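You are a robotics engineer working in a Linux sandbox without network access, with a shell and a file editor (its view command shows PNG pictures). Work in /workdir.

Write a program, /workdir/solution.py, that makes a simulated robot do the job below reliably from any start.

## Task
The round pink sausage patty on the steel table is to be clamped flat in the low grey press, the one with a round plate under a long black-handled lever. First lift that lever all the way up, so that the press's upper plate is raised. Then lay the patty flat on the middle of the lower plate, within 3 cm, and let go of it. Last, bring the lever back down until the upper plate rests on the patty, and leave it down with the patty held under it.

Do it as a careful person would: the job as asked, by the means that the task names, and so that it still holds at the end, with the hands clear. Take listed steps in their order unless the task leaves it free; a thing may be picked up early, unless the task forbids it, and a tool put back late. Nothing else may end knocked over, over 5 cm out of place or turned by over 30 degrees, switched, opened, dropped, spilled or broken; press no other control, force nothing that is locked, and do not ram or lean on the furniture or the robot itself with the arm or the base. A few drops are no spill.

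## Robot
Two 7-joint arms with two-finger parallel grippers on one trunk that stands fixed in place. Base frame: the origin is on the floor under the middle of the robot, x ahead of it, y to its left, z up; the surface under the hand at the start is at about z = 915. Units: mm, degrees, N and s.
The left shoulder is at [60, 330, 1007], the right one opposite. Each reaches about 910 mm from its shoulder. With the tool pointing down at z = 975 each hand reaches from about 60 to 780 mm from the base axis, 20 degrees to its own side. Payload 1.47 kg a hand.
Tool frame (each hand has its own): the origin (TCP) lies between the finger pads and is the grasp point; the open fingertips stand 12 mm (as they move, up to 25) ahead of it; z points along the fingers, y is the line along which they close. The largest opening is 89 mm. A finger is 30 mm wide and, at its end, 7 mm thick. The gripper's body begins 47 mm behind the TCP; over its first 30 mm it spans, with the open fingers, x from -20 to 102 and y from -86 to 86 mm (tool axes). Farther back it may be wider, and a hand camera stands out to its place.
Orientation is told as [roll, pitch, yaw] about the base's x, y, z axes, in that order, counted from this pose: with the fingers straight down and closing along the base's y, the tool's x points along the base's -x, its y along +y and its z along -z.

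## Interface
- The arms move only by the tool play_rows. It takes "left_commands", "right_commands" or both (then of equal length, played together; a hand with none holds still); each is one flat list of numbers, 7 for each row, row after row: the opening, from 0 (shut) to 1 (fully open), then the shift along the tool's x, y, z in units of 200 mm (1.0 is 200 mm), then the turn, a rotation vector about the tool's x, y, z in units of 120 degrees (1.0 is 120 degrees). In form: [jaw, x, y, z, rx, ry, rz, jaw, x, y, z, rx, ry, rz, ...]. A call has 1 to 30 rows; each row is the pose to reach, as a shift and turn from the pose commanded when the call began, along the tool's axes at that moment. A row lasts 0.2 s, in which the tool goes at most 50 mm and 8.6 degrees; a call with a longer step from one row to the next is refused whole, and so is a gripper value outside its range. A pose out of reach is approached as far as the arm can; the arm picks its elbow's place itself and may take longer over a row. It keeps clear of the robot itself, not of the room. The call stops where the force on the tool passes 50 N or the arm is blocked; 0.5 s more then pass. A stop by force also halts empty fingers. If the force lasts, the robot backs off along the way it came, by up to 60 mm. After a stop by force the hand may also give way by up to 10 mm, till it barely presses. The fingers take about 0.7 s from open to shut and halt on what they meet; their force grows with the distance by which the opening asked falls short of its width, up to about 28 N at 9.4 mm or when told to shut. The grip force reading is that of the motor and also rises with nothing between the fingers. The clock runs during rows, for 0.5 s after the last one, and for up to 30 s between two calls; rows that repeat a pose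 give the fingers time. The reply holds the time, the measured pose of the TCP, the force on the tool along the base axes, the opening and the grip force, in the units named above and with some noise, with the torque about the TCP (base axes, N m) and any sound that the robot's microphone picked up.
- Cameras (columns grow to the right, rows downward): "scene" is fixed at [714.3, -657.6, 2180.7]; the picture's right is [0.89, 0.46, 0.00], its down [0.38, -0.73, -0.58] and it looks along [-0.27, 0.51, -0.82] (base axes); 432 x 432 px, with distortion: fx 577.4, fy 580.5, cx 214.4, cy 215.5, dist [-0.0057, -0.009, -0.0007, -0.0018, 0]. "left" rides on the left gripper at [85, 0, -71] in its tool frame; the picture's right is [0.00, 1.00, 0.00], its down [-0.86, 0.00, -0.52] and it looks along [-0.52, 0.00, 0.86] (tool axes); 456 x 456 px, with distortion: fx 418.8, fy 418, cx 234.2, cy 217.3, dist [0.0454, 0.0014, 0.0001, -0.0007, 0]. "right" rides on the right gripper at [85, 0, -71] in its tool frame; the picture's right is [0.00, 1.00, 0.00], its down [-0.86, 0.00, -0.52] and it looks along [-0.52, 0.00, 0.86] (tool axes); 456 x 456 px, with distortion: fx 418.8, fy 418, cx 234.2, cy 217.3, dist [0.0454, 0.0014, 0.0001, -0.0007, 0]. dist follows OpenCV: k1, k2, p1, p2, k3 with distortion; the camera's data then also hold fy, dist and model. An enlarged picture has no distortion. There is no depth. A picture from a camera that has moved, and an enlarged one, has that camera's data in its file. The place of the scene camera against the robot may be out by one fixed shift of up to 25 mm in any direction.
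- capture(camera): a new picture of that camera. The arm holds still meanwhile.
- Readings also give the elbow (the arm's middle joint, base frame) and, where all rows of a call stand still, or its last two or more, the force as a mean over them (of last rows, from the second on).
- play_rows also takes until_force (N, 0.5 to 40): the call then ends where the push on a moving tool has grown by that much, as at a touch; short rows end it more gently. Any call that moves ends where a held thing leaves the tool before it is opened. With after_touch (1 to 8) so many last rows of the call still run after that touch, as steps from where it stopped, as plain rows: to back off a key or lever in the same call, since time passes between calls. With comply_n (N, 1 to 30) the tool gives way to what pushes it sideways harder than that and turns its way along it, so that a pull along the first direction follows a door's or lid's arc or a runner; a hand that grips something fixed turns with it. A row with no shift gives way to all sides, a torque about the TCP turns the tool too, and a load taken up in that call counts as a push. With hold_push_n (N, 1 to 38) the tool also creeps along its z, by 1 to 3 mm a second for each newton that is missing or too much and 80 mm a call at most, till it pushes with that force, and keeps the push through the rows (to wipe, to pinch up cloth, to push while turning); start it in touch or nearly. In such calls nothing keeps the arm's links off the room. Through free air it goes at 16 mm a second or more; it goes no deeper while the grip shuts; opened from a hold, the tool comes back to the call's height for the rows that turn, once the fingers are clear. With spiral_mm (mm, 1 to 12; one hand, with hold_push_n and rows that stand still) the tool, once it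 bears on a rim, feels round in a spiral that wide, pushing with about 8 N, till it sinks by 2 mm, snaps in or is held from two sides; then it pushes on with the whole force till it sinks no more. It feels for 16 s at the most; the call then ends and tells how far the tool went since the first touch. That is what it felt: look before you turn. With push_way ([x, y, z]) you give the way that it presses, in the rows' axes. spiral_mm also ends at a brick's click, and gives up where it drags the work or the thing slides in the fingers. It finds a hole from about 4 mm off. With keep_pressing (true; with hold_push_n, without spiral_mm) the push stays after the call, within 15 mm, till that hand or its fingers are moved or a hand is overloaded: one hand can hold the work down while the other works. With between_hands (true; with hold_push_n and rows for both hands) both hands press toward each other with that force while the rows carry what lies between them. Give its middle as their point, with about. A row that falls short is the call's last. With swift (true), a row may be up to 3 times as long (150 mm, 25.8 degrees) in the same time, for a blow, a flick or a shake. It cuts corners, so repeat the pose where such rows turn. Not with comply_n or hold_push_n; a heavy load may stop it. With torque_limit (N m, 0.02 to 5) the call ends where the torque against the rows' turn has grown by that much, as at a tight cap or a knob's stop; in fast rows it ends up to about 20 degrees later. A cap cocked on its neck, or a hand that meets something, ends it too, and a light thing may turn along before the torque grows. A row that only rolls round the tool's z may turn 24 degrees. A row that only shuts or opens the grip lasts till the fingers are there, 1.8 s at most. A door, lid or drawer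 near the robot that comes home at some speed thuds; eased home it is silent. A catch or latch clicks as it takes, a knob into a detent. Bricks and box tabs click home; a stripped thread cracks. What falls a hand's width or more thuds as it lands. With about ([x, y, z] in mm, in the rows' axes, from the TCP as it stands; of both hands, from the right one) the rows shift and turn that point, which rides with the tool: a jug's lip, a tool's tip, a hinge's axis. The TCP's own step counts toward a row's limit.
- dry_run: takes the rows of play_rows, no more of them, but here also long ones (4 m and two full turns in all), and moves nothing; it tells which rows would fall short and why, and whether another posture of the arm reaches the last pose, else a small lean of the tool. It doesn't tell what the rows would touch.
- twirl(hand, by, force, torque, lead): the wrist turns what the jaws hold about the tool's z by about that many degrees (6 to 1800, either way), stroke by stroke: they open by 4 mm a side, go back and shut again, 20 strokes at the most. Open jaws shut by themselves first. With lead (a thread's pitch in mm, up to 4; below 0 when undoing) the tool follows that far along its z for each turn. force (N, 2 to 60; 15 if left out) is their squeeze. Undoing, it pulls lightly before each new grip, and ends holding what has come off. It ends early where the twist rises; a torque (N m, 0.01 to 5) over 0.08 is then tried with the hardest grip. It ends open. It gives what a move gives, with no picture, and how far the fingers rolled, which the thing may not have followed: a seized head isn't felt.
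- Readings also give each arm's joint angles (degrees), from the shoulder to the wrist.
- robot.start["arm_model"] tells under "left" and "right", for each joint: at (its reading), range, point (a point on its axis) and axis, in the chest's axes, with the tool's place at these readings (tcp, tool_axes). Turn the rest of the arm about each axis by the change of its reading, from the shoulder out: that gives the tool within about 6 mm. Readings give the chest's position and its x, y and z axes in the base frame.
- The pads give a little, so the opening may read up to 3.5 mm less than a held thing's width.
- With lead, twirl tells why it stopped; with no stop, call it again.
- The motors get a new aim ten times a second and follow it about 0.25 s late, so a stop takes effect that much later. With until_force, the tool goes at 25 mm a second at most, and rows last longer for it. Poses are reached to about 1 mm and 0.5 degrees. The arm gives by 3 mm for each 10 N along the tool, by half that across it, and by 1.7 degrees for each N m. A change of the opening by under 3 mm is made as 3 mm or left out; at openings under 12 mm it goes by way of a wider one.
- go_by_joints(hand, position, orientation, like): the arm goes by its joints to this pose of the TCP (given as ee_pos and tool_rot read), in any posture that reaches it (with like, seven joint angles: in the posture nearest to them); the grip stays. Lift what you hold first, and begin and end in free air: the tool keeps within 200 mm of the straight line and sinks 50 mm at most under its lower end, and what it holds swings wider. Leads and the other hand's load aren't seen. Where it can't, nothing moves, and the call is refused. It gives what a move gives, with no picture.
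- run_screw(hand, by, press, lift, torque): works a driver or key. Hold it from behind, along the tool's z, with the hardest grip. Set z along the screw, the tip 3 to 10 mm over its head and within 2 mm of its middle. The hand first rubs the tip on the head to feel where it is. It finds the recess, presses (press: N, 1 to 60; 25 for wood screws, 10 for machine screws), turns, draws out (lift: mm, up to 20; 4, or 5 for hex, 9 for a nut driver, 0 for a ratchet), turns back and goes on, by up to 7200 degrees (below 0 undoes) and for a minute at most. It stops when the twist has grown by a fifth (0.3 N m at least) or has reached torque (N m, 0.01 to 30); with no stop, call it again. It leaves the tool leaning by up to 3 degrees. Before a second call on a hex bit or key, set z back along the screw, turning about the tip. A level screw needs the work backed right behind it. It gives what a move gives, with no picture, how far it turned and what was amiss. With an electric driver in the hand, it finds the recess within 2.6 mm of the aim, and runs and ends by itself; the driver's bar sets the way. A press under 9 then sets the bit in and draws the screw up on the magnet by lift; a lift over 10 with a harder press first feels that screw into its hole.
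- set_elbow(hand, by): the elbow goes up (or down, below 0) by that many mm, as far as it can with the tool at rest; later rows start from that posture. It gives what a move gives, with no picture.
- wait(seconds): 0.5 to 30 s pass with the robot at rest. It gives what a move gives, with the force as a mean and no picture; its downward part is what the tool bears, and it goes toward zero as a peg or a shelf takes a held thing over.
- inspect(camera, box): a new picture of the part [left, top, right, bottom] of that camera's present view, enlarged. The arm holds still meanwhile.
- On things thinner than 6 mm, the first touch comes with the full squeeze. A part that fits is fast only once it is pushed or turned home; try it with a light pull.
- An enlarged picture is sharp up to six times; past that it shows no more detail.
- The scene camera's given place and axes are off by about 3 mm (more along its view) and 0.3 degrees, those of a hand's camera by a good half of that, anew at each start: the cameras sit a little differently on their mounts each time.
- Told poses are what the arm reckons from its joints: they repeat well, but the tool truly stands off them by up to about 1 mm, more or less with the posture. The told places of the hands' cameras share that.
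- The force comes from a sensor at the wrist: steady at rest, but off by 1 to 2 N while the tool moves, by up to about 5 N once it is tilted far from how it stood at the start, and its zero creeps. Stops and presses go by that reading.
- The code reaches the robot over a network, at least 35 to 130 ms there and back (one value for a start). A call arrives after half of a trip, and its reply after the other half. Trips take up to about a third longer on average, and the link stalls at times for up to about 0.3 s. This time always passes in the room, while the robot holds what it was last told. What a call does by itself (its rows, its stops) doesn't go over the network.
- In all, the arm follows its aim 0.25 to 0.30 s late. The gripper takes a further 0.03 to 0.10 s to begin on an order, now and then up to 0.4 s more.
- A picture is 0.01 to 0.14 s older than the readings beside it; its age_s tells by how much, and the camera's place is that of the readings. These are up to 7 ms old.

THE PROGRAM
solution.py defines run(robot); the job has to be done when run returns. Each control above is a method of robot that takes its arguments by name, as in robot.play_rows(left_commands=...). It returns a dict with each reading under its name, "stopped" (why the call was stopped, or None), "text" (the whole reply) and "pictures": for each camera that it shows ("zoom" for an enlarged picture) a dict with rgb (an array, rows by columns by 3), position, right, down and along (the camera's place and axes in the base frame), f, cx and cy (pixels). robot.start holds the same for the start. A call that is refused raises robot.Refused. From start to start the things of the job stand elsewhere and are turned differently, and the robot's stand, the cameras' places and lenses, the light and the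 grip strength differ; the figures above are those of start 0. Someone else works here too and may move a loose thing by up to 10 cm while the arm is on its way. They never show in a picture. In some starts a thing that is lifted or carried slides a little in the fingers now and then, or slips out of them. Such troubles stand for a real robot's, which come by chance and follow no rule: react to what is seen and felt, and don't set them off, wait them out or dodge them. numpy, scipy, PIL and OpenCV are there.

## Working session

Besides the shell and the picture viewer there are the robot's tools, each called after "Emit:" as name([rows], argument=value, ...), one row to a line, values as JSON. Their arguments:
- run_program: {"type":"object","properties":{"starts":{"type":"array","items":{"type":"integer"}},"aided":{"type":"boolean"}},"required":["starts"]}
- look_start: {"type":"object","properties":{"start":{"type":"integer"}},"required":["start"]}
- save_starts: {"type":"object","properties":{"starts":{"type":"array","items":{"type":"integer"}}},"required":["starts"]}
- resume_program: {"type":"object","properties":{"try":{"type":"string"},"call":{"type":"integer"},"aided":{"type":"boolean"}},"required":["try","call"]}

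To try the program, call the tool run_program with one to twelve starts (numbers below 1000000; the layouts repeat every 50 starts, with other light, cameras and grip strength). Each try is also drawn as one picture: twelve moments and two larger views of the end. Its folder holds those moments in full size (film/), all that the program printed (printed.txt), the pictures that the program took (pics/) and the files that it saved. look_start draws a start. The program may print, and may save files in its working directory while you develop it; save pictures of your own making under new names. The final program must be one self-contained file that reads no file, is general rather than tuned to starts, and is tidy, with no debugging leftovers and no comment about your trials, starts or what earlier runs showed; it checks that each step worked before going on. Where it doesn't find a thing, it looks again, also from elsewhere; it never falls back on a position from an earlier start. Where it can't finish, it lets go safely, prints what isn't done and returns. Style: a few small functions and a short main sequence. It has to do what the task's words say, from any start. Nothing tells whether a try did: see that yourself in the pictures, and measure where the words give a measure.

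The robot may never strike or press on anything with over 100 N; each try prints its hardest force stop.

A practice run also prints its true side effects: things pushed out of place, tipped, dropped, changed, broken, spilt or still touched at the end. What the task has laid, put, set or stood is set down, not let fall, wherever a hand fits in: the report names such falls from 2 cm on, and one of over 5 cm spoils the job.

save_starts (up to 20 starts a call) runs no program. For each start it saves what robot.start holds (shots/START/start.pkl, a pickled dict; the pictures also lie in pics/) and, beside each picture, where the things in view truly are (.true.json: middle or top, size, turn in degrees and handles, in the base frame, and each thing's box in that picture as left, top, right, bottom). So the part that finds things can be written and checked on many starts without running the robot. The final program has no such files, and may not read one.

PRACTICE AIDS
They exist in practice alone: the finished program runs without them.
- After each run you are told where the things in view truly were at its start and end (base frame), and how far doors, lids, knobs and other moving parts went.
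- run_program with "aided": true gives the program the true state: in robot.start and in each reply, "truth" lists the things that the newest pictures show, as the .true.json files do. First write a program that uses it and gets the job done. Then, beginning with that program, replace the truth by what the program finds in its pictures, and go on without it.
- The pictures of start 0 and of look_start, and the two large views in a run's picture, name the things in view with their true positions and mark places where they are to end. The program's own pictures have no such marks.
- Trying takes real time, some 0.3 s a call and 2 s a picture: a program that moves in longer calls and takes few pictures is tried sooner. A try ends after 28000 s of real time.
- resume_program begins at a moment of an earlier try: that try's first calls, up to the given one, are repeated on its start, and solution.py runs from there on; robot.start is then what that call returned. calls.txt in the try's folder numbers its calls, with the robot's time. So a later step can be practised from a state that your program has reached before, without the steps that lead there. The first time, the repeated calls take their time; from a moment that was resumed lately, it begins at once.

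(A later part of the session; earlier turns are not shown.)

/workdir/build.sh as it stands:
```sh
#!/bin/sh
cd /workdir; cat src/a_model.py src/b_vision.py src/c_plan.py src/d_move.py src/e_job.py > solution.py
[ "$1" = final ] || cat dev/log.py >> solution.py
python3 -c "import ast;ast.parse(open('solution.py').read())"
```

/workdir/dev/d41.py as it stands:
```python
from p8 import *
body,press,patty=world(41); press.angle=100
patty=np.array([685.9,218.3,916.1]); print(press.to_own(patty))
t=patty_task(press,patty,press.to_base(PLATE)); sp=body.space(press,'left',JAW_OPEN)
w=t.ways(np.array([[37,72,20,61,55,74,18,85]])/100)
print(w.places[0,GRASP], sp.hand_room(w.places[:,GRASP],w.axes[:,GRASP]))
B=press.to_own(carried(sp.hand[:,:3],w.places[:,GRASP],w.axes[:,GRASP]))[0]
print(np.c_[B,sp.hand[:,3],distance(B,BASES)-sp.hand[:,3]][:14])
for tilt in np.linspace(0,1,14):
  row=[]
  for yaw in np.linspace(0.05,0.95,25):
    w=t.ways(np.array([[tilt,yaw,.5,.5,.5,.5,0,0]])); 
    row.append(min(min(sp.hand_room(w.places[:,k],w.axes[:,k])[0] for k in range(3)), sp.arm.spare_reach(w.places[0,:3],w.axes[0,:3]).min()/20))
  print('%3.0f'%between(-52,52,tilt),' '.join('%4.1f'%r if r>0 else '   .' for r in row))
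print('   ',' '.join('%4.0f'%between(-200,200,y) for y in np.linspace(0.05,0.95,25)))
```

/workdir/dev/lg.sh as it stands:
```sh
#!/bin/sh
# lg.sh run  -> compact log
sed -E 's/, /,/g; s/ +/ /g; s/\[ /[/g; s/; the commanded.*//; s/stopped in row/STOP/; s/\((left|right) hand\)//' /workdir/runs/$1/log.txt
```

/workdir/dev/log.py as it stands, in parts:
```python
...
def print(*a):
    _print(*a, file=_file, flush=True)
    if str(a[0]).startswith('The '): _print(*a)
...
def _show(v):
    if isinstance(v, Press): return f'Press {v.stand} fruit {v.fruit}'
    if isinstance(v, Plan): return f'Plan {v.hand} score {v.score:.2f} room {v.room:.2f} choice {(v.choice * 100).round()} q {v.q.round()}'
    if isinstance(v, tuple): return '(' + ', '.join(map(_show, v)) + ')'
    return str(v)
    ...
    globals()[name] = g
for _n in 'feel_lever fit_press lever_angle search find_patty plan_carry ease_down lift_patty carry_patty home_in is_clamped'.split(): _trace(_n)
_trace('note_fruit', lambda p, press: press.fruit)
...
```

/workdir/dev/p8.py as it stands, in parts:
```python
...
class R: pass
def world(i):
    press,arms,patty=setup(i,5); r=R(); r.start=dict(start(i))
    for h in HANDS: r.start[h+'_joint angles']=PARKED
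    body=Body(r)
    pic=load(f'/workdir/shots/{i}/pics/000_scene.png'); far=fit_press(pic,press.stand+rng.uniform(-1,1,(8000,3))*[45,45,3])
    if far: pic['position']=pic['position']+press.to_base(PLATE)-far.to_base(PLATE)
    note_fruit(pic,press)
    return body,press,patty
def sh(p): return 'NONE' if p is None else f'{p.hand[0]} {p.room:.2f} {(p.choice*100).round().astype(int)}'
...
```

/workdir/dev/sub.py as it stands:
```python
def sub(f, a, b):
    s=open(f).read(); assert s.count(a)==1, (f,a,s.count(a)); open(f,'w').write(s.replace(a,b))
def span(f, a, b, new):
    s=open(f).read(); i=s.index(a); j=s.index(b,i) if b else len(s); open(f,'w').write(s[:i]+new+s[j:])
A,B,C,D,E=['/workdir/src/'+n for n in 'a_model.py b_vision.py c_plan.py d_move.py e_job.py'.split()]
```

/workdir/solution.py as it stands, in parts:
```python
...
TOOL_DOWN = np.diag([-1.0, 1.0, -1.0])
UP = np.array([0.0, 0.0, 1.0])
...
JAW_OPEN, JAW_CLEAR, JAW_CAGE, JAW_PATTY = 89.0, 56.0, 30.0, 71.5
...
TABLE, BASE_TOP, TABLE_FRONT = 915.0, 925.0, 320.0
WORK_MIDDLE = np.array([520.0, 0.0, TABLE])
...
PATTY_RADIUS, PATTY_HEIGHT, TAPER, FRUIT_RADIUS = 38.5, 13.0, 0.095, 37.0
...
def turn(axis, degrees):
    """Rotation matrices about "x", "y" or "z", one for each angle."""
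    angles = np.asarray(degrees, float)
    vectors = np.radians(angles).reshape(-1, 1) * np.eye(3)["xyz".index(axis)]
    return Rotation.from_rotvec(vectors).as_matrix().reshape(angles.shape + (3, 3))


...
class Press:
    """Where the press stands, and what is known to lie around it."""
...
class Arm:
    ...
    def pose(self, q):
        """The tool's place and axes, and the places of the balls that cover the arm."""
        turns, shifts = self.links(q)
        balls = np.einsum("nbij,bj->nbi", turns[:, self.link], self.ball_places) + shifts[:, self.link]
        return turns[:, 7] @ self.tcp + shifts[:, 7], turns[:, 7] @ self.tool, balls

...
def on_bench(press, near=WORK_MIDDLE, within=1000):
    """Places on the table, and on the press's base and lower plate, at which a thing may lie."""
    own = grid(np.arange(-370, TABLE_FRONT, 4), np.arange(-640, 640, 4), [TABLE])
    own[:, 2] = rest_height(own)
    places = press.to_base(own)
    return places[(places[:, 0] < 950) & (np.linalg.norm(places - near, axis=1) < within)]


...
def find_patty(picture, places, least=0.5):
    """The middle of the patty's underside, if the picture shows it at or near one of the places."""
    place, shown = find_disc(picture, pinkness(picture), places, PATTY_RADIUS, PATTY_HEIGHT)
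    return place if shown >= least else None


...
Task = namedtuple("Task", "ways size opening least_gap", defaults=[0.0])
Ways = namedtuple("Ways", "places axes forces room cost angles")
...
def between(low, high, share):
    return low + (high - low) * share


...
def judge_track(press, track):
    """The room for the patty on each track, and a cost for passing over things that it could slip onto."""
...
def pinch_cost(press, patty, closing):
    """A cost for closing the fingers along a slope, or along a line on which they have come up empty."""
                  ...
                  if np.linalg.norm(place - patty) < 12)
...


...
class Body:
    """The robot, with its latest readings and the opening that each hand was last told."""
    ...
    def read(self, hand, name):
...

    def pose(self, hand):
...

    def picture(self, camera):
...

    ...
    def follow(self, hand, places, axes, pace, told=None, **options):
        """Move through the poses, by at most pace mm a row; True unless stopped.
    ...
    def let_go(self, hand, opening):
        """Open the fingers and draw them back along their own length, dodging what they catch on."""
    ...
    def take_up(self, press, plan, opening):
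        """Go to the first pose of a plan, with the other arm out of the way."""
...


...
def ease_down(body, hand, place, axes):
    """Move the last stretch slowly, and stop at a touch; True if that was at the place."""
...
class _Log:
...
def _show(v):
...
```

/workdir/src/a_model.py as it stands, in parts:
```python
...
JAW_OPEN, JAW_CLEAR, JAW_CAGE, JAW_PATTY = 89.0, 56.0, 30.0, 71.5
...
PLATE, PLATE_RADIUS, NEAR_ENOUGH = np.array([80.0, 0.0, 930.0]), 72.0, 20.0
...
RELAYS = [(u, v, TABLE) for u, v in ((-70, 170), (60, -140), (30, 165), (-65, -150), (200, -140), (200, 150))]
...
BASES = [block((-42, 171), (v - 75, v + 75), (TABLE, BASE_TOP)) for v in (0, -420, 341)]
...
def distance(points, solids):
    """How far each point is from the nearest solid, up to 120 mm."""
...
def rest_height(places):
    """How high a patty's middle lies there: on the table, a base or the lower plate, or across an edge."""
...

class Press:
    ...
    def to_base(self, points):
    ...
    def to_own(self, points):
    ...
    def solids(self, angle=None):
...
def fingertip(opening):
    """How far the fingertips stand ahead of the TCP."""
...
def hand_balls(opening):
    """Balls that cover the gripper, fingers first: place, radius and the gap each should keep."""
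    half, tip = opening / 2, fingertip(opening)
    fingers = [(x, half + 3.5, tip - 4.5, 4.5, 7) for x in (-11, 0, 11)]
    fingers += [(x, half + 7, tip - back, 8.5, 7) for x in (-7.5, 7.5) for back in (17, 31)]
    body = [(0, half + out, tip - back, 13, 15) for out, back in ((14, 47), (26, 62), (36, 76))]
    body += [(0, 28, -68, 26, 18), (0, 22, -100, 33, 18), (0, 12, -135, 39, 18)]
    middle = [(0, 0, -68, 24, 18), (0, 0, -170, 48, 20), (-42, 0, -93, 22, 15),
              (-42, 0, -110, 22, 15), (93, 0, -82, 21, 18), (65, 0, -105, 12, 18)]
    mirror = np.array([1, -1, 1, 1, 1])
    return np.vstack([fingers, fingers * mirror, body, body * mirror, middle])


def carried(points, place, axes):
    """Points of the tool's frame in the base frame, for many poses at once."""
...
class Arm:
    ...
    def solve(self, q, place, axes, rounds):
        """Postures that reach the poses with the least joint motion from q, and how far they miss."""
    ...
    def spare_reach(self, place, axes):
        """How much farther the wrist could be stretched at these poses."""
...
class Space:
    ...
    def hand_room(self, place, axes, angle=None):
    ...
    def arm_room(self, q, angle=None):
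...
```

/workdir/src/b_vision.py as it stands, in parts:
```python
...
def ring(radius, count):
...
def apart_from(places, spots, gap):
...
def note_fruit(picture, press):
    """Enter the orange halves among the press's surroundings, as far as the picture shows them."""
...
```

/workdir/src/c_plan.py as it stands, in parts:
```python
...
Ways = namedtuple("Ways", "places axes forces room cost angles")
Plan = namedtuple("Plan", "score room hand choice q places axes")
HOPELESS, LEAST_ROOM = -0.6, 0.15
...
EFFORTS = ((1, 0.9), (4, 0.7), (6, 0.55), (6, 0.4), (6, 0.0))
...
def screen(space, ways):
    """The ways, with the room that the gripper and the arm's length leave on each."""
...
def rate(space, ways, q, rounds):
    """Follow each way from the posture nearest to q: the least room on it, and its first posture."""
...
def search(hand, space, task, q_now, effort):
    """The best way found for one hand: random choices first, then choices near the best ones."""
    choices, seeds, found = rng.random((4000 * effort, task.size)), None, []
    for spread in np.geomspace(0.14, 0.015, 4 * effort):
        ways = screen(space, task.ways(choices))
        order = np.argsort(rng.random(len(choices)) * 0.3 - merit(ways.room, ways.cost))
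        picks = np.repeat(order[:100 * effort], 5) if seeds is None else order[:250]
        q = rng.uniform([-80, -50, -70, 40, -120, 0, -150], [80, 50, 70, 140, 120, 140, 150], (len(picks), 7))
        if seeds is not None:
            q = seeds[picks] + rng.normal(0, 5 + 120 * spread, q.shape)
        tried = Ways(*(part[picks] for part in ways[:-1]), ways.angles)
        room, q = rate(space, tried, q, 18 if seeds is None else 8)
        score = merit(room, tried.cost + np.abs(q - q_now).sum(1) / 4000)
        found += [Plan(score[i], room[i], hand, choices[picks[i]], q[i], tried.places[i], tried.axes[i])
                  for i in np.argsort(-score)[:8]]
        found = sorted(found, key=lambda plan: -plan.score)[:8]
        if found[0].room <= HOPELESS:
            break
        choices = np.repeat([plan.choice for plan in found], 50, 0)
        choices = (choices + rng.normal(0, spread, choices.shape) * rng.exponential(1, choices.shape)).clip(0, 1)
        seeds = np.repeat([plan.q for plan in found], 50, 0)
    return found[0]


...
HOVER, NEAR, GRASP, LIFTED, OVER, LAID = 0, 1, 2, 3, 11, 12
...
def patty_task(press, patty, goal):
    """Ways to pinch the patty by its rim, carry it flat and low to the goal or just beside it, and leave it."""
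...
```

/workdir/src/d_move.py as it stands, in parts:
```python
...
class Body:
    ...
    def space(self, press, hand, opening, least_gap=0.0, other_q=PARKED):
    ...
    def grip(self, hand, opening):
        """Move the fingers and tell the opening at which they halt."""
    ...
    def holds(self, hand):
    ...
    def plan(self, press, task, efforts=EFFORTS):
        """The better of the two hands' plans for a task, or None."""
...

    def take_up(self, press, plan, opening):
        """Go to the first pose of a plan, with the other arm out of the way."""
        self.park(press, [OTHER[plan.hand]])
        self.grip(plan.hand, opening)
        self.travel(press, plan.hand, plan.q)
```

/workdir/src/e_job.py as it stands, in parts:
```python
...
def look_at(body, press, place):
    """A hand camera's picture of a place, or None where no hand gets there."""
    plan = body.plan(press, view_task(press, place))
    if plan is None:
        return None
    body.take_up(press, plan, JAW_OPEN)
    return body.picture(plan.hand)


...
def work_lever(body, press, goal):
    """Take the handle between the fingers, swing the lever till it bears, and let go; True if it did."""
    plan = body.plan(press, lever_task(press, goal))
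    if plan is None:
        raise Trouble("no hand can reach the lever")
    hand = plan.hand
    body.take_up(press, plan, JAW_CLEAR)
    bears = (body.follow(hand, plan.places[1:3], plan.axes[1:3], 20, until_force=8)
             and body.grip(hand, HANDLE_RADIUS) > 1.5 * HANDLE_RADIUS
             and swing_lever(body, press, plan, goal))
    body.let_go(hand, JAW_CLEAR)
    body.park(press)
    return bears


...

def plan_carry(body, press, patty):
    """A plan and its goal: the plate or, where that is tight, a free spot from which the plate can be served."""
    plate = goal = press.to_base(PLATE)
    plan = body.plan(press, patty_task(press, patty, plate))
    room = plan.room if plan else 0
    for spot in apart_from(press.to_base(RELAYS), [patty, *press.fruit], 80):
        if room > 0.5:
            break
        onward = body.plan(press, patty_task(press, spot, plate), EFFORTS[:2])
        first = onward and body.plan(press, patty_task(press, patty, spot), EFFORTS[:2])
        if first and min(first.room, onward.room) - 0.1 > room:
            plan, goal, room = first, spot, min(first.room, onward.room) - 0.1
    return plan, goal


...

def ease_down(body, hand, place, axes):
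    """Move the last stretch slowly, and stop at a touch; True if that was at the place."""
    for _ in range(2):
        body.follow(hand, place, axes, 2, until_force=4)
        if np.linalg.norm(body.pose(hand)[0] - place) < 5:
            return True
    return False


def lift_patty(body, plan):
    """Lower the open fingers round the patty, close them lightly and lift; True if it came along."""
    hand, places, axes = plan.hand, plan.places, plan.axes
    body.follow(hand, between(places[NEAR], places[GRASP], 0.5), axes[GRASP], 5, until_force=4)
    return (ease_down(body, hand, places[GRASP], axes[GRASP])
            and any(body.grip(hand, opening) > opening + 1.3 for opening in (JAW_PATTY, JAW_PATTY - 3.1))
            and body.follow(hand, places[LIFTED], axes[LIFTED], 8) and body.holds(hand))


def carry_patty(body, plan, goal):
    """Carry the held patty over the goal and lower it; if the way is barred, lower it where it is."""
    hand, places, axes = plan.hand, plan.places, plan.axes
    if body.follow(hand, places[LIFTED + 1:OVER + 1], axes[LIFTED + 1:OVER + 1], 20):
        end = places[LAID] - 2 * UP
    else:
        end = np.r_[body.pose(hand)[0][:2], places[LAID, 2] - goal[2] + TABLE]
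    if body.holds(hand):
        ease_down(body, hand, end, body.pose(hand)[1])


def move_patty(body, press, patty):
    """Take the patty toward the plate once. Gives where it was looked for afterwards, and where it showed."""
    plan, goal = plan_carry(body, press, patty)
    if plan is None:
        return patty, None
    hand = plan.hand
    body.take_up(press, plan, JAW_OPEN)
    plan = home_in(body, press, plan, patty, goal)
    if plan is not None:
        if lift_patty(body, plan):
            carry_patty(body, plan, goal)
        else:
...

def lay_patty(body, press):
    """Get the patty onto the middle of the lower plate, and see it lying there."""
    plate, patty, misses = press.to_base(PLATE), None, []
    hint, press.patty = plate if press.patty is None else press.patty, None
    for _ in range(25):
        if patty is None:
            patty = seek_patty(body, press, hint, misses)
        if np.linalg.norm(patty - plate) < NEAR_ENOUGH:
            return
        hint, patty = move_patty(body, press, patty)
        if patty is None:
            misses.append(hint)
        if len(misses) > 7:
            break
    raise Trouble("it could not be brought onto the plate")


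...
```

```bash
cd /workdir/dev && python3 - <<'E'
from sub import *
sub(A,'''    fingers = [(x, half + 3.5, tip - 4.5, 4.5, 7) for x in (-11, 0, 11)]
''','''    fingers = [(x, half + 3.5, max(tip, fingertip(JAW_PATTY)) - 4.5, 4.5, 7) for x in (-11, 0, 11)]
''')
E
cat >> d41.py <<'E'
patty=np.array([685,220,915.])
for k in range(3):
    p=body.plan(press,patty_task(press,patty,press.to_base(PLATE))); print(sh(p))
    if p is None: continue
    sp=body.space(press,p.hand,JAW_OPEN)
    np.set_printoptions(precision=2)
    print(' hand',sp.hand_room(p.places,p.axes)); print(' reach',sp.arm.spare_reach(p.places,p.axes)/20)
    q=p.q[None]; o=[]
    for a,b in zip(p.places,p.axes): q=sp.arm.solve(q,a[None],b[None],8)[0]; o.append(sp.arm_room(q)[0])
    print(' arm',np.array(o))
    B=press.to_own(carried(sp.hand[:,:3],p.places[GRASP],p.axes[GRASP])); print((distance(B,press.solids()+BASES)-sp.hand[:,3]).round())
E
time python3 d41.py | tail -33
```

```text
 [-133.4 -349.3  959.4    8.5   89.2]
 [-133.3 -338.   942.3    8.5   84.7]
 [-133.3 -334.8  955.9    8.5   88.4]]
-52    .    .    .    .    .    .    .    .    .    .    .    .    .    .    .    .    .    .    .    .    .    .    .    .    .
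-44    .    .    .    .    .    .    .    .    .    .    .    .    .    .    .    .    .    .    .    .    .    .    .    .    .
-36    .    .    .    .    .    .    .    .    .    .    .    .    .    .    .    .    .    .    .    .    .    .    .    .    .
-28    .    .    .    .    .    .    .    .    .    .    .    .    .    .    .    .    .    .    .    .    .    .    .    .    .
-20    .    .    .    .    .    .    .    .    .    .    .    .    .    .    .    .    .    .    .    .    .    .    .    .    .
-12    .    .    .    .    .    .    .    .    .    .    .    .    .    .    .    .    .    .    .    .    .    .    .    .    .
 -4  0.2  0.3  0.2    .    .    .    .    .    .    .    .    .  0.1  0.4    .    .    .    .    .    .  0.6  0.4  0.3  0.2  0.2
  4  0.3  0.4    .    .    .    .    .    .    .    .    .    .  0.2  0.3  0.2    .    .    .    .    .  0.2    .    .  0.2  0.3
 12    .    .    .    .    .    .    .    .    .    .    .    .    .    .    .    .    .    .    .    .    .    .    .    .    .
 20    .    .    .    .    .    .    .    .    .    .    .    .    .    .    .    .    .    .    .    .    .    .    .    .    .
 28    .    .    .    .    .    .    .    .    .    .    .    .    .    .    .    .    .    .    .    .    .    .    .    .    .
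 36    .    .    .    .    .    .    .    .    .    .    .    .    .    .    .    .    .    .    .    .    .    .    .    .    .
 44    .    .    .  0.0    .    .    .    .    .    .    .    .    .    .    .    .    .    .    .    .    .    .    .    .    .
 52    .    .    .  0.2    .    .    .    .    .    .    .    .    .    .    .    .    .    .    .    .    .    .    .    .    .
    -180 -165 -150 -135 -120 -105  -90  -75  -60  -45  -30  -15   -0   15   30   45   60   75   90  105  120  135  150  165  180
r 0.20 [100  16  38   5  55  63  37  97]
 hand [2.21 1.5  0.2  0.2  1.3  2.39 1.62 1.25 1.76 1.1  0.48 3.03 2.06 3.6  3.6 ]
 reach [ 5.93  4.15  2.85  2.76  4.04  5.57  7.32  9.3  11.49 13.88 16.44 19.1  19.23 20.41 21.46]
 arm [1.1  0.94 0.89 1.01 1.14 1.08 1.22 1.55 1.55 1.55 1.55 1.55 1.55 1.55 1.55]
[30. 34. 39. 16. 16. 22. 21.  1.  8. 17.  3.  7.  7.  3. 16. 23. 31. 47. 68. 73.  3.  3.  4. 30. 45. 52. 42. 67. 54. 60. 42. 59.]
r 0.20 [100  16  22  28  55  52  49  53]
 hand [2.21 1.5  0.2  0.2  1.47 2.49 1.55 1.54 2.17 0.9  2.42 3.28 2.06 3.6  3.6 ]
 reach [ 5.93  4.16  2.85  2.74  4.54  6.27  7.91  9.46 10.89 12.22 13.45 14.61 14.83 14.8  14.51]
 arm [1.55 1.43 0.91 1.51 1.52 1.55 1.55 1.55 1.55 1.55 1.55 1.55 1.55 1.55 1.55]
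[30. 34. 39. 16. 16. 22. 21.  1.  8. 17.  3.  7.  7.  3. 16. 23. 31. 47. 68. 73.  3.  3.  4. 30. 45. 52. 42. 67. 54. 60. 42. 59.]
l 0.20 [100  16  24  10  50  49   9  94]
 hand [2.21 1.5  0.2  0.2  1.83 1.78 1.15 1.76 1.92 1.52 2.74 3.06 2.06 3.6  3.6 ]
 reach [ 9.05  8.89  8.63  8.39  9.54 10.47 11.17 11.66 11.92 11.97 11.81 11.45 11.54 12.74 13.92]
 arm [1.55 1.55 0.99 1.23 1.55 1.55 1.55 1.55 1.55 1.55 1.55 1.55 1.55 1.55 1.55]
[30. 34. 39. 16. 16. 22. 21.  1.  8. 17.  3.  7.  7.  3. 16. 23. 31. 47. 68. 73.  3.  3.  4. 30. 45. 52. 42. 67. 54. 60. 42. 59.]
real	1m50.212s
user	1m43.593s
sys	0m2.780s
```

```bash
cd /workdir && cat dev/e5.py | head -30; sed -n 50,62p runs/016_start41/calls.txt | cut -c1-150; grep -n "note_fruit" runs/016_start41/log.txt | head -3; sed -n '/^def pinch_offset/,$p' src/c_plan.py
```

```text
def run(robot):
    r = _Log(robot); body = Body(r); body.jaw['left'] = 30
    press = Press(606, 65, -2.4); hand = 'left'
    hinge, step = press.to_base(HINGE), press.axes @ turn("y", 0.5) @ press.axes.T
    for _ in range(2):
        place, axes = body.pose(hand)
        body.follow(hand, hinge + step @ (place - hinge), step @ axes, 10)
        _print(body.readings['text'][:700])
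        if body.readings['stopped']: break
50 89.5 s go_by_joints
51 90.8 s go_by_joints
52 92.8 s go_by_joints
53 93.9 s go_by_joints
54 94.0 s capture
55 94.1 s capture
56 126.5 s play_rows
57 129.5 s go_by_joints
58 130.7 s go_by_joints
59 132.0 s go_by_joints
60 134.1 s go_by_joints
61 135.2 s go_by_joints
62 136.5 s go_by_joints
16:>> note_fruit None [array([522.1,  60.7, 915. ])] [0.1s]
25:>> note_fruit None [array([519.7,  60.7, 915. ]), array([497.7, 148.1, 915. ])] [0.2s]
88:>> note_fruit None [array([519.7,  60.7, 915. ]), array([497.7, 148.1, 915. ])] [0.1s]
def pinch_offset(tilt):
    """Where the TCP stands from the middle of the patty's underside, before the tool's yaw."""
    lean = np.radians(np.maximum(np.abs(tilt), 0.01))
    toward = np.where(tilt < 0, -1.0, 1.0)
    overlap = (np.minimum(9 / np.tan(lean), 30 * np.cos(lean)) - 9 * np.tan(lean)) / 2
    corner = np.stack([-15 * toward, 0 * tilt, np.full_like(tilt, fingertip(JAW_PATTY))], -1)
    rest = np.stack([toward * overlap, 0 * tilt, np.full_like(tilt, 2.0)], -1)
    return rest - np.einsum("nij,nj->ni", turn("y", tilt) @ TOOL_DOWN, corner)


HOVER, NEAR, GRASP, LIFTED, OVER, LAID = 0, 1, 2, 3, 11, 12


def judge_track(press, track):
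    """The room for the patty on each track, and a cost for passing over things that it could slip onto."""
    own = press.to_own(track[:, LIFTED + 1:OVER])
    rim = own[:, :, None] + ring(PATTY_RADIUS - 6, 12) + 6 * UP
    gap = np.minimum(distance(rim, press.solids()).min(2) - 6, TABLE_FRONT - 15 - own[..., 0])
    overhang = 1 - distance(own * [1, 1, 0] + BASE_TOP * UP, press.solids()) / PATTY_RADIUS
    return gap.min(1) / 8, 2 * overhang.clip(0).mean(1)


def pinch_cost(press, patty, closing):
    """A cost for closing the fingers along a slope, or along a line on which they have come up empty."""
    left, right = (rest_height(press.to_own(patty + side * closing)) for side in (-25, 25))
    repeats = sum(np.abs(closing @ line) > 0.97 for place, line in press.vain_pinches
                  if np.linalg.norm(place - patty) < 12)
    return np.abs(left - right) / 5 + 3 * repeats


def patty_task(press, patty, goal):
    """Ways to pinch the patty by its rim, carry it flat and low to the goal or just beside it, and leave it."""
    shares = np.r_[0, 0, 0, np.linspace(0, 1, 9), 1, 1, 1]
    back = np.r_[85, 35, np.zeros(11), 40, 85]

    def ways(choices):
        tilt, yaw, swing, high, bow_x, bow_y, aside, side = choices.T
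        tilt, swing = between(-52, 52, tilt), between(-130, 130, swing)
        bow = np.c_[between(-170, 170, bow_x), between(-170, 170, bow_y), 0 * high]
        aside = np.maximum(2 * aside - 1, 0)
        end = goal + 14 * aside[:, None] * turn("z", 360 * side)[:, :, 0]
        track = between(patty, end[:, None], shares[:, None]) + bow[:, None] * (4 * shares * (1 - shares))[:, None]
        track[:, LIFTED:OVER + 1, 2] = TABLE + between(27, 45, high)[:, None]
        heading = turn("z", between(-200, 200, yaw)[:, None] + swing[:, None] * shares)
        axes = heading @ (turn("y", tilt) @ TOOL_DOWN)[:, None]
        places = track + np.einsum("ntij,nj->nti", heading, pinch_offset(tilt)) - back[:, None] * axes[..., 2]
        room, cost = judge_track(press, track)
        cost += pinch_cost(press, patty, axes[:, GRASP, :, 1]) + 0.12 * high + 0.3 * aside
        cost += 0.4 * (tilt / 50) ** 2 + 0.1 * (swing / 130) ** 2 + np.linalg.norm(bow, axis=1) / 1500
        return Ways(places, axes, 0 * places, room, cost, [press.angle] * len(shares))
    return Task(ways, 8, JAW_OPEN)
```

```bash
cd /workdir/dev && python3 - <<'E'
from sub import *
span(C,'def pinch_offset','HOVER, NEAR','''def on_patty(track, tilt, yaws, opening):
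    """Tool poses that come up to a track of the patty, follow it with the fingertips just over it, and leave."""
    lean = np.radians(np.maximum(np.abs(tilt), 0.01))
    toward, tilted = np.where(tilt < 0, -1.0, 1.0), turn("y", tilt) @ TOOL_DOWN
    overlap = (np.minimum(9 / np.tan(lean), 30 * np.cos(lean)) - 9 * np.tan(lean)) / 2
    corner = np.stack([-15 * toward, 0 * tilt, np.full_like(tilt, fingertip(opening))], -1)
    offset = np.outer(toward * overlap, [1, 0, 0]) + 2 * UP - np.einsum("nij,nj->ni", tilted, corner)
    heading = turn("z", yaws)
    axes = heading @ tilted[:, None]
    return track + np.einsum("ntij,nj->nti", heading, offset) - STAND_OFF[:, None] * axes[..., 2], axes


''')
sub(C,'''HOVER, NEAR, GRASP, LIFTED, OVER, LAID = 0, 1, 2, 3, 11, 12


''','')
sub(C,'''def on_patty(''','''# the stages of moving the patty: how far along its track it is, and how far the hand stands off
HOVER, NEAR, GRASP, LIFTED, OVER, LAID = 0, 1, 2, 3, 11, 12
SHARES = np.r_[0, 0, 0, np.linspace(0, 1, 9), 1, 1, 1]
STAND_OFF = np.r_[85, 35, np.zeros(11), 40, 85]


def on_patty(''')
span(C,'    shares = np.r_[0, 0, 0, np.linspace(0, 1, 9), 1, 1, 1]\n    back',None,'''    def ways(choices):
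        tilt, yaw, swing, high, bow_x, bow_y, aside, side = choices.T
        tilt, swing = between(-52, 52, tilt), between(-130, 130, swing)
        bow = np.c_[between(-170, 170, bow_x), between(-170, 170, bow_y), 0 * high]
        aside = np.maximum(2 * aside - 1, 0)
        end = goal + 14 * aside[:, None] * turn("z", 360 * side)[:, :, 0]
        track = between(patty, end[:, None], SHARES[:, None]) + bow[:, None] * (4 * SHARES * (1 - SHARES))[:, None]
        track[:, LIFTED:OVER + 1, 2] = TABLE + between(27, 45, high)[:, None]
        places, axes = on_patty(track, tilt, between(-200, 200, yaw)[:, None] + np.outer(swing, SHARES), JAW_PATTY)
        room, cost = judge_track(press, track)
        cost += pinch_cost(press, patty, axes[:, GRASP, :, 1]) + 0.12 * high + 0.3 * aside
        cost += 0.4 * (tilt / 50) ** 2 + 0.1 * (swing / 130) ** 2 + np.linalg.norm(bow, axis=1) / 1500
        return Ways(places, axes, 0 * places, room, cost, [press.angle] * len(SHARES))
    return Task(ways, 8, JAW_OPEN)


def slide_task(press, patty):
    """Ways to set the fingertips on the patty and draw it along the table to a more open spot."""
    def ways(choices):
        tilt, yaw, side, length = choices.T
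        tilt = between(-52, 52, tilt)
        pull = between(50, 140, length)[:, None] * turn("z", between(-200, 200, side))[:, :, 0]
        track = patty + pull[:, None] * SHARES[:, None]
        yaws = between(-200, 200, yaw)[:, None] + 0 * SHARES
        places, axes = on_patty(track + (PATTY_HEIGHT - 4) * UP, tilt, yaws, JAW_CAGE)
        own = press.to_own(track)
        gap = distance(own + 6 * UP, press.solids() + BASES).clip(max=PATTY_RADIUS + 8)
        room = np.minimum(1 + (gap.min(1) - gap[:, 0]) / 5, (TABLE_FRONT - 60 - own[:, LAID, 0]) / 20)
        cost = 3 - distance(own[:, LAID] + 90 * UP, press.solids()) / 40 + 0.2 * (tilt / 50) ** 2
        cost += np.linalg.norm(track[:, LAID] - WORK_MIDDLE, axis=1) / 300
        return Ways(places, axes, 0 * places, room, cost, [press.angle] * len(SHARES))
    return Task(ways, 4, JAW_CAGE)
''')
E
cat > e6.py <<'E'

def run(robot):
    r = _Log(robot); body = Body(r); body.jaw['left'] = 56
    press = Press(597.1, -130.6, 178.5); press.angle = 100
    press.fruit = [np.array([519.7, 60.7, 915]), np.array([497.7, 148.1, 915])]
    patty = np.array([685., 220, 915])
    plan = body.plan(press, slide_task(press, patty)); hand = plan.hand
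    print(_show(plan), plan.places[GRASP], plan.places[LAID])
    body.take_up(press, plan, JAW_CAGE)
    find_patty(body.picture(hand), on_bench(press, patty, 200))
    body.follow(hand, plan.places[NEAR], plan.axes[NEAR], 15, until_force=8)
    find_patty(body.picture(hand), on_bench(press, patty, 200))
    body.follow(hand, between(plan.places[NEAR], plan.places[GRASP], 0.5), plan.axes[GRASP], 5, until_force=4)
    ease_down(body, hand, plan.places[GRASP] - 2 * UP, plan.axes[GRASP])
    f0 = body.read(hand, 'force')
    for _ in range(6):
        place, axes = body.pose(hand)
        body.follow(hand, place - UP, axes, 2)
        if body.read(hand, 'force')[2] > f0[2] + 3: break
    place, axes = body.pose(hand)
    for k in range(4):
        place, axes = body.pose(hand)
        body.follow(hand, place + (plan.places[LAID] - plan.places[GRASP]) / 4, axes, 5, until_force=10)
    body.let_go(hand, JAW_CAGE)
    find_patty(body.picture(hand), on_bench(press, patty, 200))
E
cd ..; ./build.sh; cat dev/e6.py >> solution.py
```

```text
(no output)
```

Emit:
resume_program(try="016_start41", call=55)

```text
start 41: the program ran to its end; ended at 129 s after 21 calls; force stops 0; side effects: none; picture: runs/017_start41/film.png
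truly, at the start (base frame, mm): tortilla press lever middle [432.0, -126.0, 978.0], turned to 95.0 degrees (shut 0.0, open 102.0); sausage patty middle [685.0, 220.0, 921.0], turned -154.0 degrees; tortilla press plate top [516.0, -128.0, 930.0], turned -91.0 degrees; juice glass middle [390.0, 465.0, 958.0], turned -91.0 degrees; citrus press lever middle [636.0, 289.0, 1294.0], turned to -0.0 degrees (shut 0.0, open 110.0); orange half middle [496.0, 145.0, 933.0], turned -91.0 degrees; strawberry middle [454.0, 632.0, 947.0], turned -91.0 degrees; orange half middle [518.0, 59.0, 933.0], turned -91.0 degrees
truly, at the end (base frame, mm): tortilla press lever middle [626.0, -131.0, 1124.0], turned to -0.0 degrees (shut 0.0, open 102.0); sausage patty middle [759.0, 252.0, 921.0], turned -155.0 degrees; tortilla press plate top [516.0, -128.0, 930.0], turned -91.0 degrees; dough ball middle [841.0, 64.0, 939.0], turned -91.0 degrees; orange half middle [496.0, 145.0, 933.0], turned -91.0 degrees; dough ball middle [839.0, -16.0, 939.0], turned -91.0 degrees; small cookie sheet middle [839.0, -16.0, 927.0], turned -91.0 degrees; orange half middle [518.0, 59.0, 933.0], turned -91.0 degrees; citrus press lever middle [636.0, 289.0, 1294.0], turned to -0.0 degrees (shut 0.0, open 110.0); dough ball middle [837.0, -96.0, 939.0], turned -91.0 degrees; juice glass middle [390.0, 465.0, 958.0], turned -91.0 degrees; blender middle [754.0, 647.0, 990.0], turned -91.0 degrees
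truly, parts that move: tortilla press lever turns from 0 (shut) to 102 (open) degrees: 95 at the start, -0 to 95 on the way, -0 at the end; citrus press lever turns from 0 (shut) to 110 (open) degrees: -0 at the start, -0 to -0 on the way, -0 at the end; can opener head slides from 0 (shut) to 85 (open) mm: 0 at the start, 0 to 0 on the way, 0 at the end; rolling pin drawer slides from 0 (shut) to 338 (open) mm: 0 at the start, 0 to 0 on the way, 0 at the end; scoop drawer slides from 0 (shut) to 338 (open) mm: 0 at the start, 0 to 0 on the way, 0 at the end
```

```bash
cd /workdir; dev/lg.sh $(ls runs | tail -1) | cut -c1-190
```

```text
>> search Plan left score 0.42 room 1.00 choice [85. 19. 56. 36.] q [-100. -72. 81. 86. 45. 75. 48.] [0.9s]
>> search Plan right score 0.36 room 1.00 choice [12. 62. 26. 91.] q [78. 55. -68. 70. 76. 53. 137.] [0.7s]
Plan left score 0.42 room 1.00 choice [85. 19. 56. 36.] q [-100. -72. 81. 86. 45. 75. 48.] [682. 215.5 954.7] [757.4 249.2 954.7]
#1 play n3 98.0 l [80.6,329.7,1355.4] [-0.1,20.1,-180.0] F [0.5,-0.2,0.2] op 30.4 0.2 q [0 -55 0 80 0 135 0] 
#2 go_b dq3 101.4 l [317.6,200.4,1299.1] [8.0,13.4,173.2] F [0.4,-0.3,0.1] op 30.4 0.1 q [-28 -38 20 91 26 111 -6] 
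#3 go_b dq4 102.7 l [406.4,128.9,1233.3] [17.5,8.0,163.9] F [0.6,0.1,0.2] op 30.4 0.1 q [-55 -31 45 91 43 108 -16] 
#4 go_b dq4 104.9 l [491.2,104.2,1187.2] [35.6,10.9,159.6] F [0.3,0.2,0.5] op 30.4 0.2 q [-84 -25 72 91 60 105 -28] 
#5 go_b dq2 106.1 l [547.8,113.6,1125.7] [15.2,5.6,-173.0] F [0.7,0.3,0.2] op 30.4 0.2 q [-91 -41 75 89 56 96 -3] 
#6 go_b dq1 107.4 l [602.5,139.5,1071.7] [1.0,17.0,-146.6] F [0.4,-0.2,-0.1] op 30.4 0.1 q [-96 -57 78 88 51 85 23] 
#7 go_b dq1 108.7 l [652.9,173.6,1022.8] [0.0,36.5,-124.1] F [0.4,0.2,0.3] op 30.4 0.0 q [-100 -71 81 86 45 74 48] 
#8 capture {'camera': 'left'}
 disc [686.1 220.6 915. ] 1.0
>> find_patty [686.1 220.6 915. ] [0.1s]
#9 play n4 111.5 l [670.7,198.0,982.5] [0.1,36.9,-124.1] F [0.5,-0.1,0.3] op 30.4 0.0 q [-102 -74 85 89 48 69 47] 
#10 capture {'camera': 'left'}
 disc [686. 221.1 916.1] 0.83
>> find_patty [686. 221.1 916.1] [0.1s]
#11 play n4 113.0 l [676.4,206.7,968.9] [0.0,36.9,-124.1] F [0.0,0.2,0.2] op 30.4 0.0 q [-103 -74 86 90 48 67 46] 
#12 play n10 115.8 l [681.6,215.0,956.6] [0.0,36.9,-124.1] F [0.1,0.1,0.8] op 30.4 0.1 q [-104 -75 87 90 49 65 46] STOP 10 : the force on the tool changed by as much as was asked
>> ease_down True [0.0s]
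#13 play n1 116.6 l [680.6,213.8,956.7] [0.1,37.0,-124.1] F [0.3,-0.9,3.7] op 30.4 0.3 q [-104 -75 87 90 49 65 46] 
#14 play n1 117.4 l [680.6,213.8,956.6] [0.1,37.0,-124.1] F [0.7,-0.9,3.6] op 30.4 0.1 q [-104 -75 87 90 49 65 46] 
#15 play n1 118.2 l [680.6,213.8,956.5] [0.1,37.1,-124.1] F [0.7,-0.8,4.7] op 30.4 0.1 q [-104 -75 87 91 49 65 46] 
#16 play n5 119.8 l [698.5,221.9,956.4] [0.1,37.2,-124.5] F [-0.6,-0.7,5.1] op 30.4 0.4 q [-108 -75 88 87 49 65 46] 
#17 play n5 121.4 l [718.1,230.7,956.3] [0.1,37.2,-124.4] F [-1.9,-1.1,7.0] op 30.4 0.1 q [-112 -75 89 82 49 65 46] 
#18 play n5 123.0 l [735.8,239.0,956.4] [0.0,37.2,-124.5] F [-1.5,0.0,6.4] op 30.4 0.9 q [-117 -75 90 77 49 66 46] 
#19 play n5 124.5 l [755.2,248.1,956.5] [0.0,37.2,-124.4] F [-1.4,-0.3,6.3] op 30.4 0.7 q [-122 -75 92 72 49 66 47] 
#20 play n6 128.6 l [726.8,205.4,1020.8] [0.1,37.1,-124.4] F [0.4,0.4,-0.1] op 30.4 0.0 q [-117 -70 87 69 45 74 49] 
#21 capture {'camera': 'left'}
 disc [759.4 252.7 915. ] 1.0
>> find_patty [759.4 252.7 915. ] [0.1s]
```

```bash
cd /workdir/dev && python3 - <<'E'
from sub import *
span(C,'def slide_task',None,'''def slide_task(press, patty, goal):
    """Ways to set the fingertips on the patty and draw it along the table to the goal."""
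    def ways(choices):
        tilt, yaws = between(-52, 52, choices[:, 0]), between(-200, 200, choices[:, 1:]) + 0 * SHARES
        track = between(patty, goal, SHARES[:, None]) + (PATTY_HEIGHT - 5) * UP
        places, axes = on_patty(track, tilt, yaws, JAW_CAGE)
        return Ways(places, axes, 0 * places, np.ones_like(tilt), 0.3 * (tilt / 50) ** 2, [press.angle] * len(SHARES))
    return Task(ways, 2, JAW_CAGE)


def slide_spots(press, patty):
    """Spots to which the patty can slide freely, the most open ones first."""
    spots = patty + np.r_[ring(70, 12), ring(130, 12)]
    own = press.to_own(np.linspace(patty, spots, 9))
    gap = distance(own + 6 * UP, press.solids() + BASES).clip(max=PATTY_RADIUS + 8)
    free = (gap.min(0) > gap[0] - 2) & (own[-1, :, 0] < TABLE_FRONT - 70)
    cost = np.linalg.norm(spots - WORK_MIDDLE, axis=1) / 6 - distance(own[-1] + 90 * UP, press.solids())
    return spots[free][np.argsort(cost[free])]
''')
s=open(C).read().replace('patty_task','carry_task'); open(C,'w').write(s)
span(E,'def plan_carry','def ease_down','''def plan_move(body, press, patty):
    """The patty's next move: onto the plate or, where that is tight, to a spot from which it is easier."""
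    plate = press.to_base(PLATE)
    plan = body.plan(press, carry_task(press, patty, plate))
    move, room = Move(carry_task, plate, plan), plan.room if plan else 0
    detours = [(carry_task, spot, plate, 0.5) for spot in apart_from(press.to_base(RELAYS), [patty, *press.fruit], 80)]
    detours += [(slide_task, spot, spot, 0.35) for spot in slide_spots(press, patty)[:8]]
    for task, spot, onward_goal, enough in detours:
        if room < enough + 0.4 * (move.task is slide_task):
            first = body.plan(press, task(press, patty, spot), EFFORTS[:2])
            onward = first and body.plan(press, carry_task(press, spot, onward_goal), EFFORTS[:2])
            if onward and min(first.room, onward.room) - 0.1 > room:
                move, room = Move(task, spot, first), min(first.room, onward.room) - 0.1
    return move


def home_in(body, press, move, patty):
    """Fit the plan to the patty as the hand sees it, come nearer, and see that it is still there; else None."""
    plan, hand = move.plan, move.plan.hand
    body.take_up(press, plan, move.task(press, patty, move.goal).opening)
    picture = body.picture(hand)
    note_fruit(picture, press)
    seen = find_patty(picture, on_bench(press, patty, 200))
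    if seen is None or np.linalg.norm(seen - patty) > 20:
        return None
    space = body.space(press, hand, body.jaw[hand])
    ways = screen(space, move.task(press, seen, move.goal).ways(plan.choice[None]))
    if rate(space, ways, body.read(hand, "joint angles")[None], 10)[0][0] < min(0.35, plan.room / 3):
        return None
    if body.follow(hand, ways.places[0, :GRASP], plan.axes[:GRASP], 15, until_force=8):
        again = find_patty(body.picture(hand), on_bench(press, seen, 200))
        if again is not None and (np.abs((again - seen) @ plan.axes[GRASP]) < [10, 3, 10]).all():
            return plan._replace(places=ways.places[0])
    body.follow(hand, ways.places[0, HOVER], plan.axes[HOVER], 15)
    return None


''')
span(E,'def ease_down','def lay_patty','''def ease_down(body, hand, place, axes):
    """Move the last stretch slowly, and stop at a touch; True if that was at the place."""
    for _ in range(2):
        body.follow(hand, place, axes, 2, until_force=4)
        if np.linalg.norm(body.pose(hand)[0] - place) < 5:
            return True
    return False


def lift_patty(body, plan):
    """Close the fingers lightly on the patty and lift; True if it came along."""
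    hand = plan.hand
    return (any(body.grip(hand, opening) > opening + 1.3 for opening in (JAW_PATTY, JAW_PATTY - 3.1))
            and body.follow(hand, plan.places[LIFTED], plan.axes[LIFTED], 8) and body.holds(hand))


def carry_patty(body, plan, goal):
    """Carry the held patty over the goal and lower it; if the way is barred, lower it where it is."""
    hand, places, axes = plan.hand, plan.places, plan.axes
    if body.follow(hand, places[LIFTED + 1:OVER + 1], axes[LIFTED + 1:OVER + 1], 20):
        end = places[LAID] - 2 * UP
    else:
        end = np.r_[body.pose(hand)[0][:2], places[LAID, 2] - goal[2] + TABLE]
    if body.holds(hand):
        ease_down(body, hand, end, body.pose(hand)[1])


def slide_patty(body, plan):
    """Bear lightly on the patty that the fingertips touch, and draw it along."""
    shift = body.pose(plan.hand)[0] - UP - plan.places[GRASP]
    body.follow(plan.hand, plan.places[[GRASP, LAID]] + shift, plan.axes[[GRASP, LAID]], 5, until_force=8)


def move_patty(body, press, patty):
    """Move the patty toward the plate once. Gives where it was looked for afterwards, and where it showed."""
    move = plan_move(body, press, patty)
    if move.plan is None:
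        return patty, None
    hand, plan = move.plan.hand, home_in(body, press, move, patty)
    if plan is not None:
        down = ease_down(body, hand, plan.places[GRASP], plan.axes[GRASP])
        if down and move.task is slide_task:
            slide_patty(body, plan)
        elif down and lift_patty(body, plan):
            carry_patty(body, plan, move.goal)
        else:
            press.vain_pinches.append((patty, plan.axes[GRASP, :, 1]))
        patty = np.r_[body.pose(hand)[0][:2], TABLE]
        body.let_go(hand, plan.opening)
    return patty, find_patty(body.picture(hand), on_bench(press, patty, 200))


''')
# the plan carries its opening
sub(C,'Plan = namedtuple("Plan", "score room hand choice q places axes")','Plan = namedtuple("Plan", "score room hand opening choice q places axes")\nMove = namedtuple("Move", "task goal plan")')
sub(C,'Plan(score[i], room[i], hand, choices','Plan(score[i], room[i], hand, task.opening, choices')
sub(D,'def take_up(self, press, plan, opening):','def take_up(self, press, plan):')
sub(D,'self.grip(plan.hand, opening)','self.grip(plan.hand, plan.opening)')
sub(E,'body.take_up(press, plan, JAW_OPEN)','body.take_up(press, plan)')
sub(E,'body.take_up(press, plan, JAW_CLEAR)','body.take_up(press, plan)')
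sub(E,'body.take_up(press, plan, move.task(press, patty, move.goal).opening)','body.take_up(press, plan)')
# a pinch that came up empty counts as tight
span(C,'def pinch_cost','def carry_task','''def judge_pinch(press, patty, closing):
    """Less room along a line on which the fingers have come up empty, and a cost for closing along a slope."""
    left, right = (rest_height(press.to_own(patty + side * closing)) for side in (-25, 25))
    repeats = sum(1 + (np.abs(closing @ line) > 0.97) for place, line in press.vain_pinches
                  if np.linalg.norm(place - patty) < 12)
    return 0.65 ** repeats, np.abs(left - right) / 5


''')
sub(C,'''        room, cost = judge_track(press, track)
        cost += pinch_cost(press, patty, axes[:, GRASP, :, 1]) + 0.12 * high + 0.3 * aside
''','''        room, cost = judge_track(press, track)
        pinch_room, pinch_cost = judge_pinch(press, patty, axes[:, GRASP, :, 1])
        cost += pinch_cost + 0.12 * high + 0.3 * aside
''')
sub(C,'return Ways(places, axes, 0 * places, room, cost,','return Ways(places, axes, 0 * places, np.minimum(room, pinch_room), cost,')
sub('log.py','plan_carry','plan_move')
sub('log.py',"    if isinstance(v, tuple)","    if callable(v): return v.__name__\n    if isinstance(v, tuple)")
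E
cat > p9.py <<'E'
"""patty moves for start places (mode 0) or randomly moved ones"""
from p8 import *
part,mode=int(sys.argv[1]),int(sys.argv[2]); R=np.random.default_rng(part+10*mode)
for i in (ALL[part::2] if len(sys.argv)==3 else map(int,sys.argv[3:])):
    body,press,patty=world(i); press.angle=100; t0=time.time()
    if mode:
        for _ in range(200):
            p=patty+turn('z',R.uniform(0,360))[:,0]*R.uniform(50,100); o=press.to_own(p)
            if distance(o[None]+6*UP,press.solids()+BASES)[0]>39 and o[0]<TABLE_FRONT-39: break
        patty=p
    out=[]
    for k in range(4):
        m=plan_move(body,press,patty); out.append(f'{press.to_own(patty)[:2].round()} {m.task.__name__[:5]} '+(f'{m.plan.hand[0]} {m.plan.room:.2f}' if m.plan else 'NONE'))
        if m.plan is None or m.goal[2]>929: break
        patty=m.goal
    print(i,' -> '.join(out),'%.0fs'%(time.time()-t0),flush=True)
E
export OMP_NUM_THREADS=1 OPENBLAS_NUM_THREADS=1; (python3 p9.py 0 0 41 7 23 30; python3 p9.py 0 1) > /tmp/a.txt & python3 p9.py 1 1 > /tmp/b.txt; wait; cat /tmp/a.txt /tmp/b.txt
```

```text
41 [ -81. -352.] slide l 1.00 -> [-141. -388.] carry l 0.99 93s
7 [ -82. -402.] carry r 0.58 8s
23 [-106. -398.] carry l 1.00 -> [-70. 170.] carry l 0.79 23s
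30 [-172. -341.] carry l 0.99 -> [-70. 170.] carry l 0.98 28s
0 [  -6. -299.] carry r 1.00 2s
2 [  45. -203.] carry l 1.00 2s
4 [  96. -306.] carry l 1.00 2s
6 [   2. -189.] carry l 1.00 2s
8 [ 135. -242.] carry l 1.00 2s
10 [ -32. -200.] carry l 1.00 2s
12 [ -79. -229.] carry l 0.99 2s
14 [ 111. -246.] carry r 1.00 2s
16 [ -72. -231.] carry l 1.00 2s
18 [  33. -222.] carry l 1.00 2s
20 [ 105. -201.] carry r 1.00 2s
22 [225.  23.] carry l 1.00 2s
24 [ -33. -190.] carry l 1.00 2s
26 [ -11. -284.] carry l 1.00 2s
28 [ -10. -246.] carry r 1.00 2s
30 [-218. -412.] carry l 1.00 -> [-70. 170.] carry l 0.96 25s
33 [ -29. -280.] carry l 1.00 2s
35 [   5. -222.] carry r 1.00 2s
37 [ 245. -130.] carry r 1.00 2s
39 [  42. -297.] carry l 1.00 2s
41 [-132. -357.] carry l 1.00 1s
43 [ -60. -219.] carry l 1.00 2s
45 [  57. -246.] carry l 1.00 2s
47 [ -66. -297.] carry r 0.98 2s
49 [ 234. -132.] carry l 1.00 2s
1 [ -41. -271.] carry l 1.00 2s
3 [ 228. -112.] carry r 1.00 2s
5 [   9. -164.] carry l 1.00 2s
7 [-113. -458.] carry r 1.00 -> [  60. -140.] carry r 0.75 33s
9 [  46. -184.] carry r 1.00 2s
11 [ -21. -184.] carry l 1.00 2s
13 [ -78. -120.] carry l 1.00 2s
15 [ 239. -367.] carry r 1.00 2s
17 [  49. -266.] carry l 1.00 2s
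19 [ -32. -219.] carry l 1.00 2s
21 [  80. -196.] carry r 1.00 2s
23 [-156. -370.] carry l 0.97 -> [-70. 170.] carry l 0.82 39s
25 [ -12. -225.] carry r 1.00 2s
27 [ -10. -237.] carry l 1.00 2s
29 [ -79. -114.] carry l 1.00 2s
31 [  58. -187.] carry r 1.00 2s
34 [ -36. -198.] carry l 1.00 2s
36 [  89. -190.] carry l 1.00 2s
38 [   7. -268.] carry l 1.00 2s
40 [ -14. -242.] carry l 1.00 2s
42 [ -51. -209.] carry l 1.00 2s
44 [  15. -268.] carry l 1.00 2s
46 [ -65. -112.] carry l 0.96 2s
48 [  -9. -293.] carry l 1.00 2s
```

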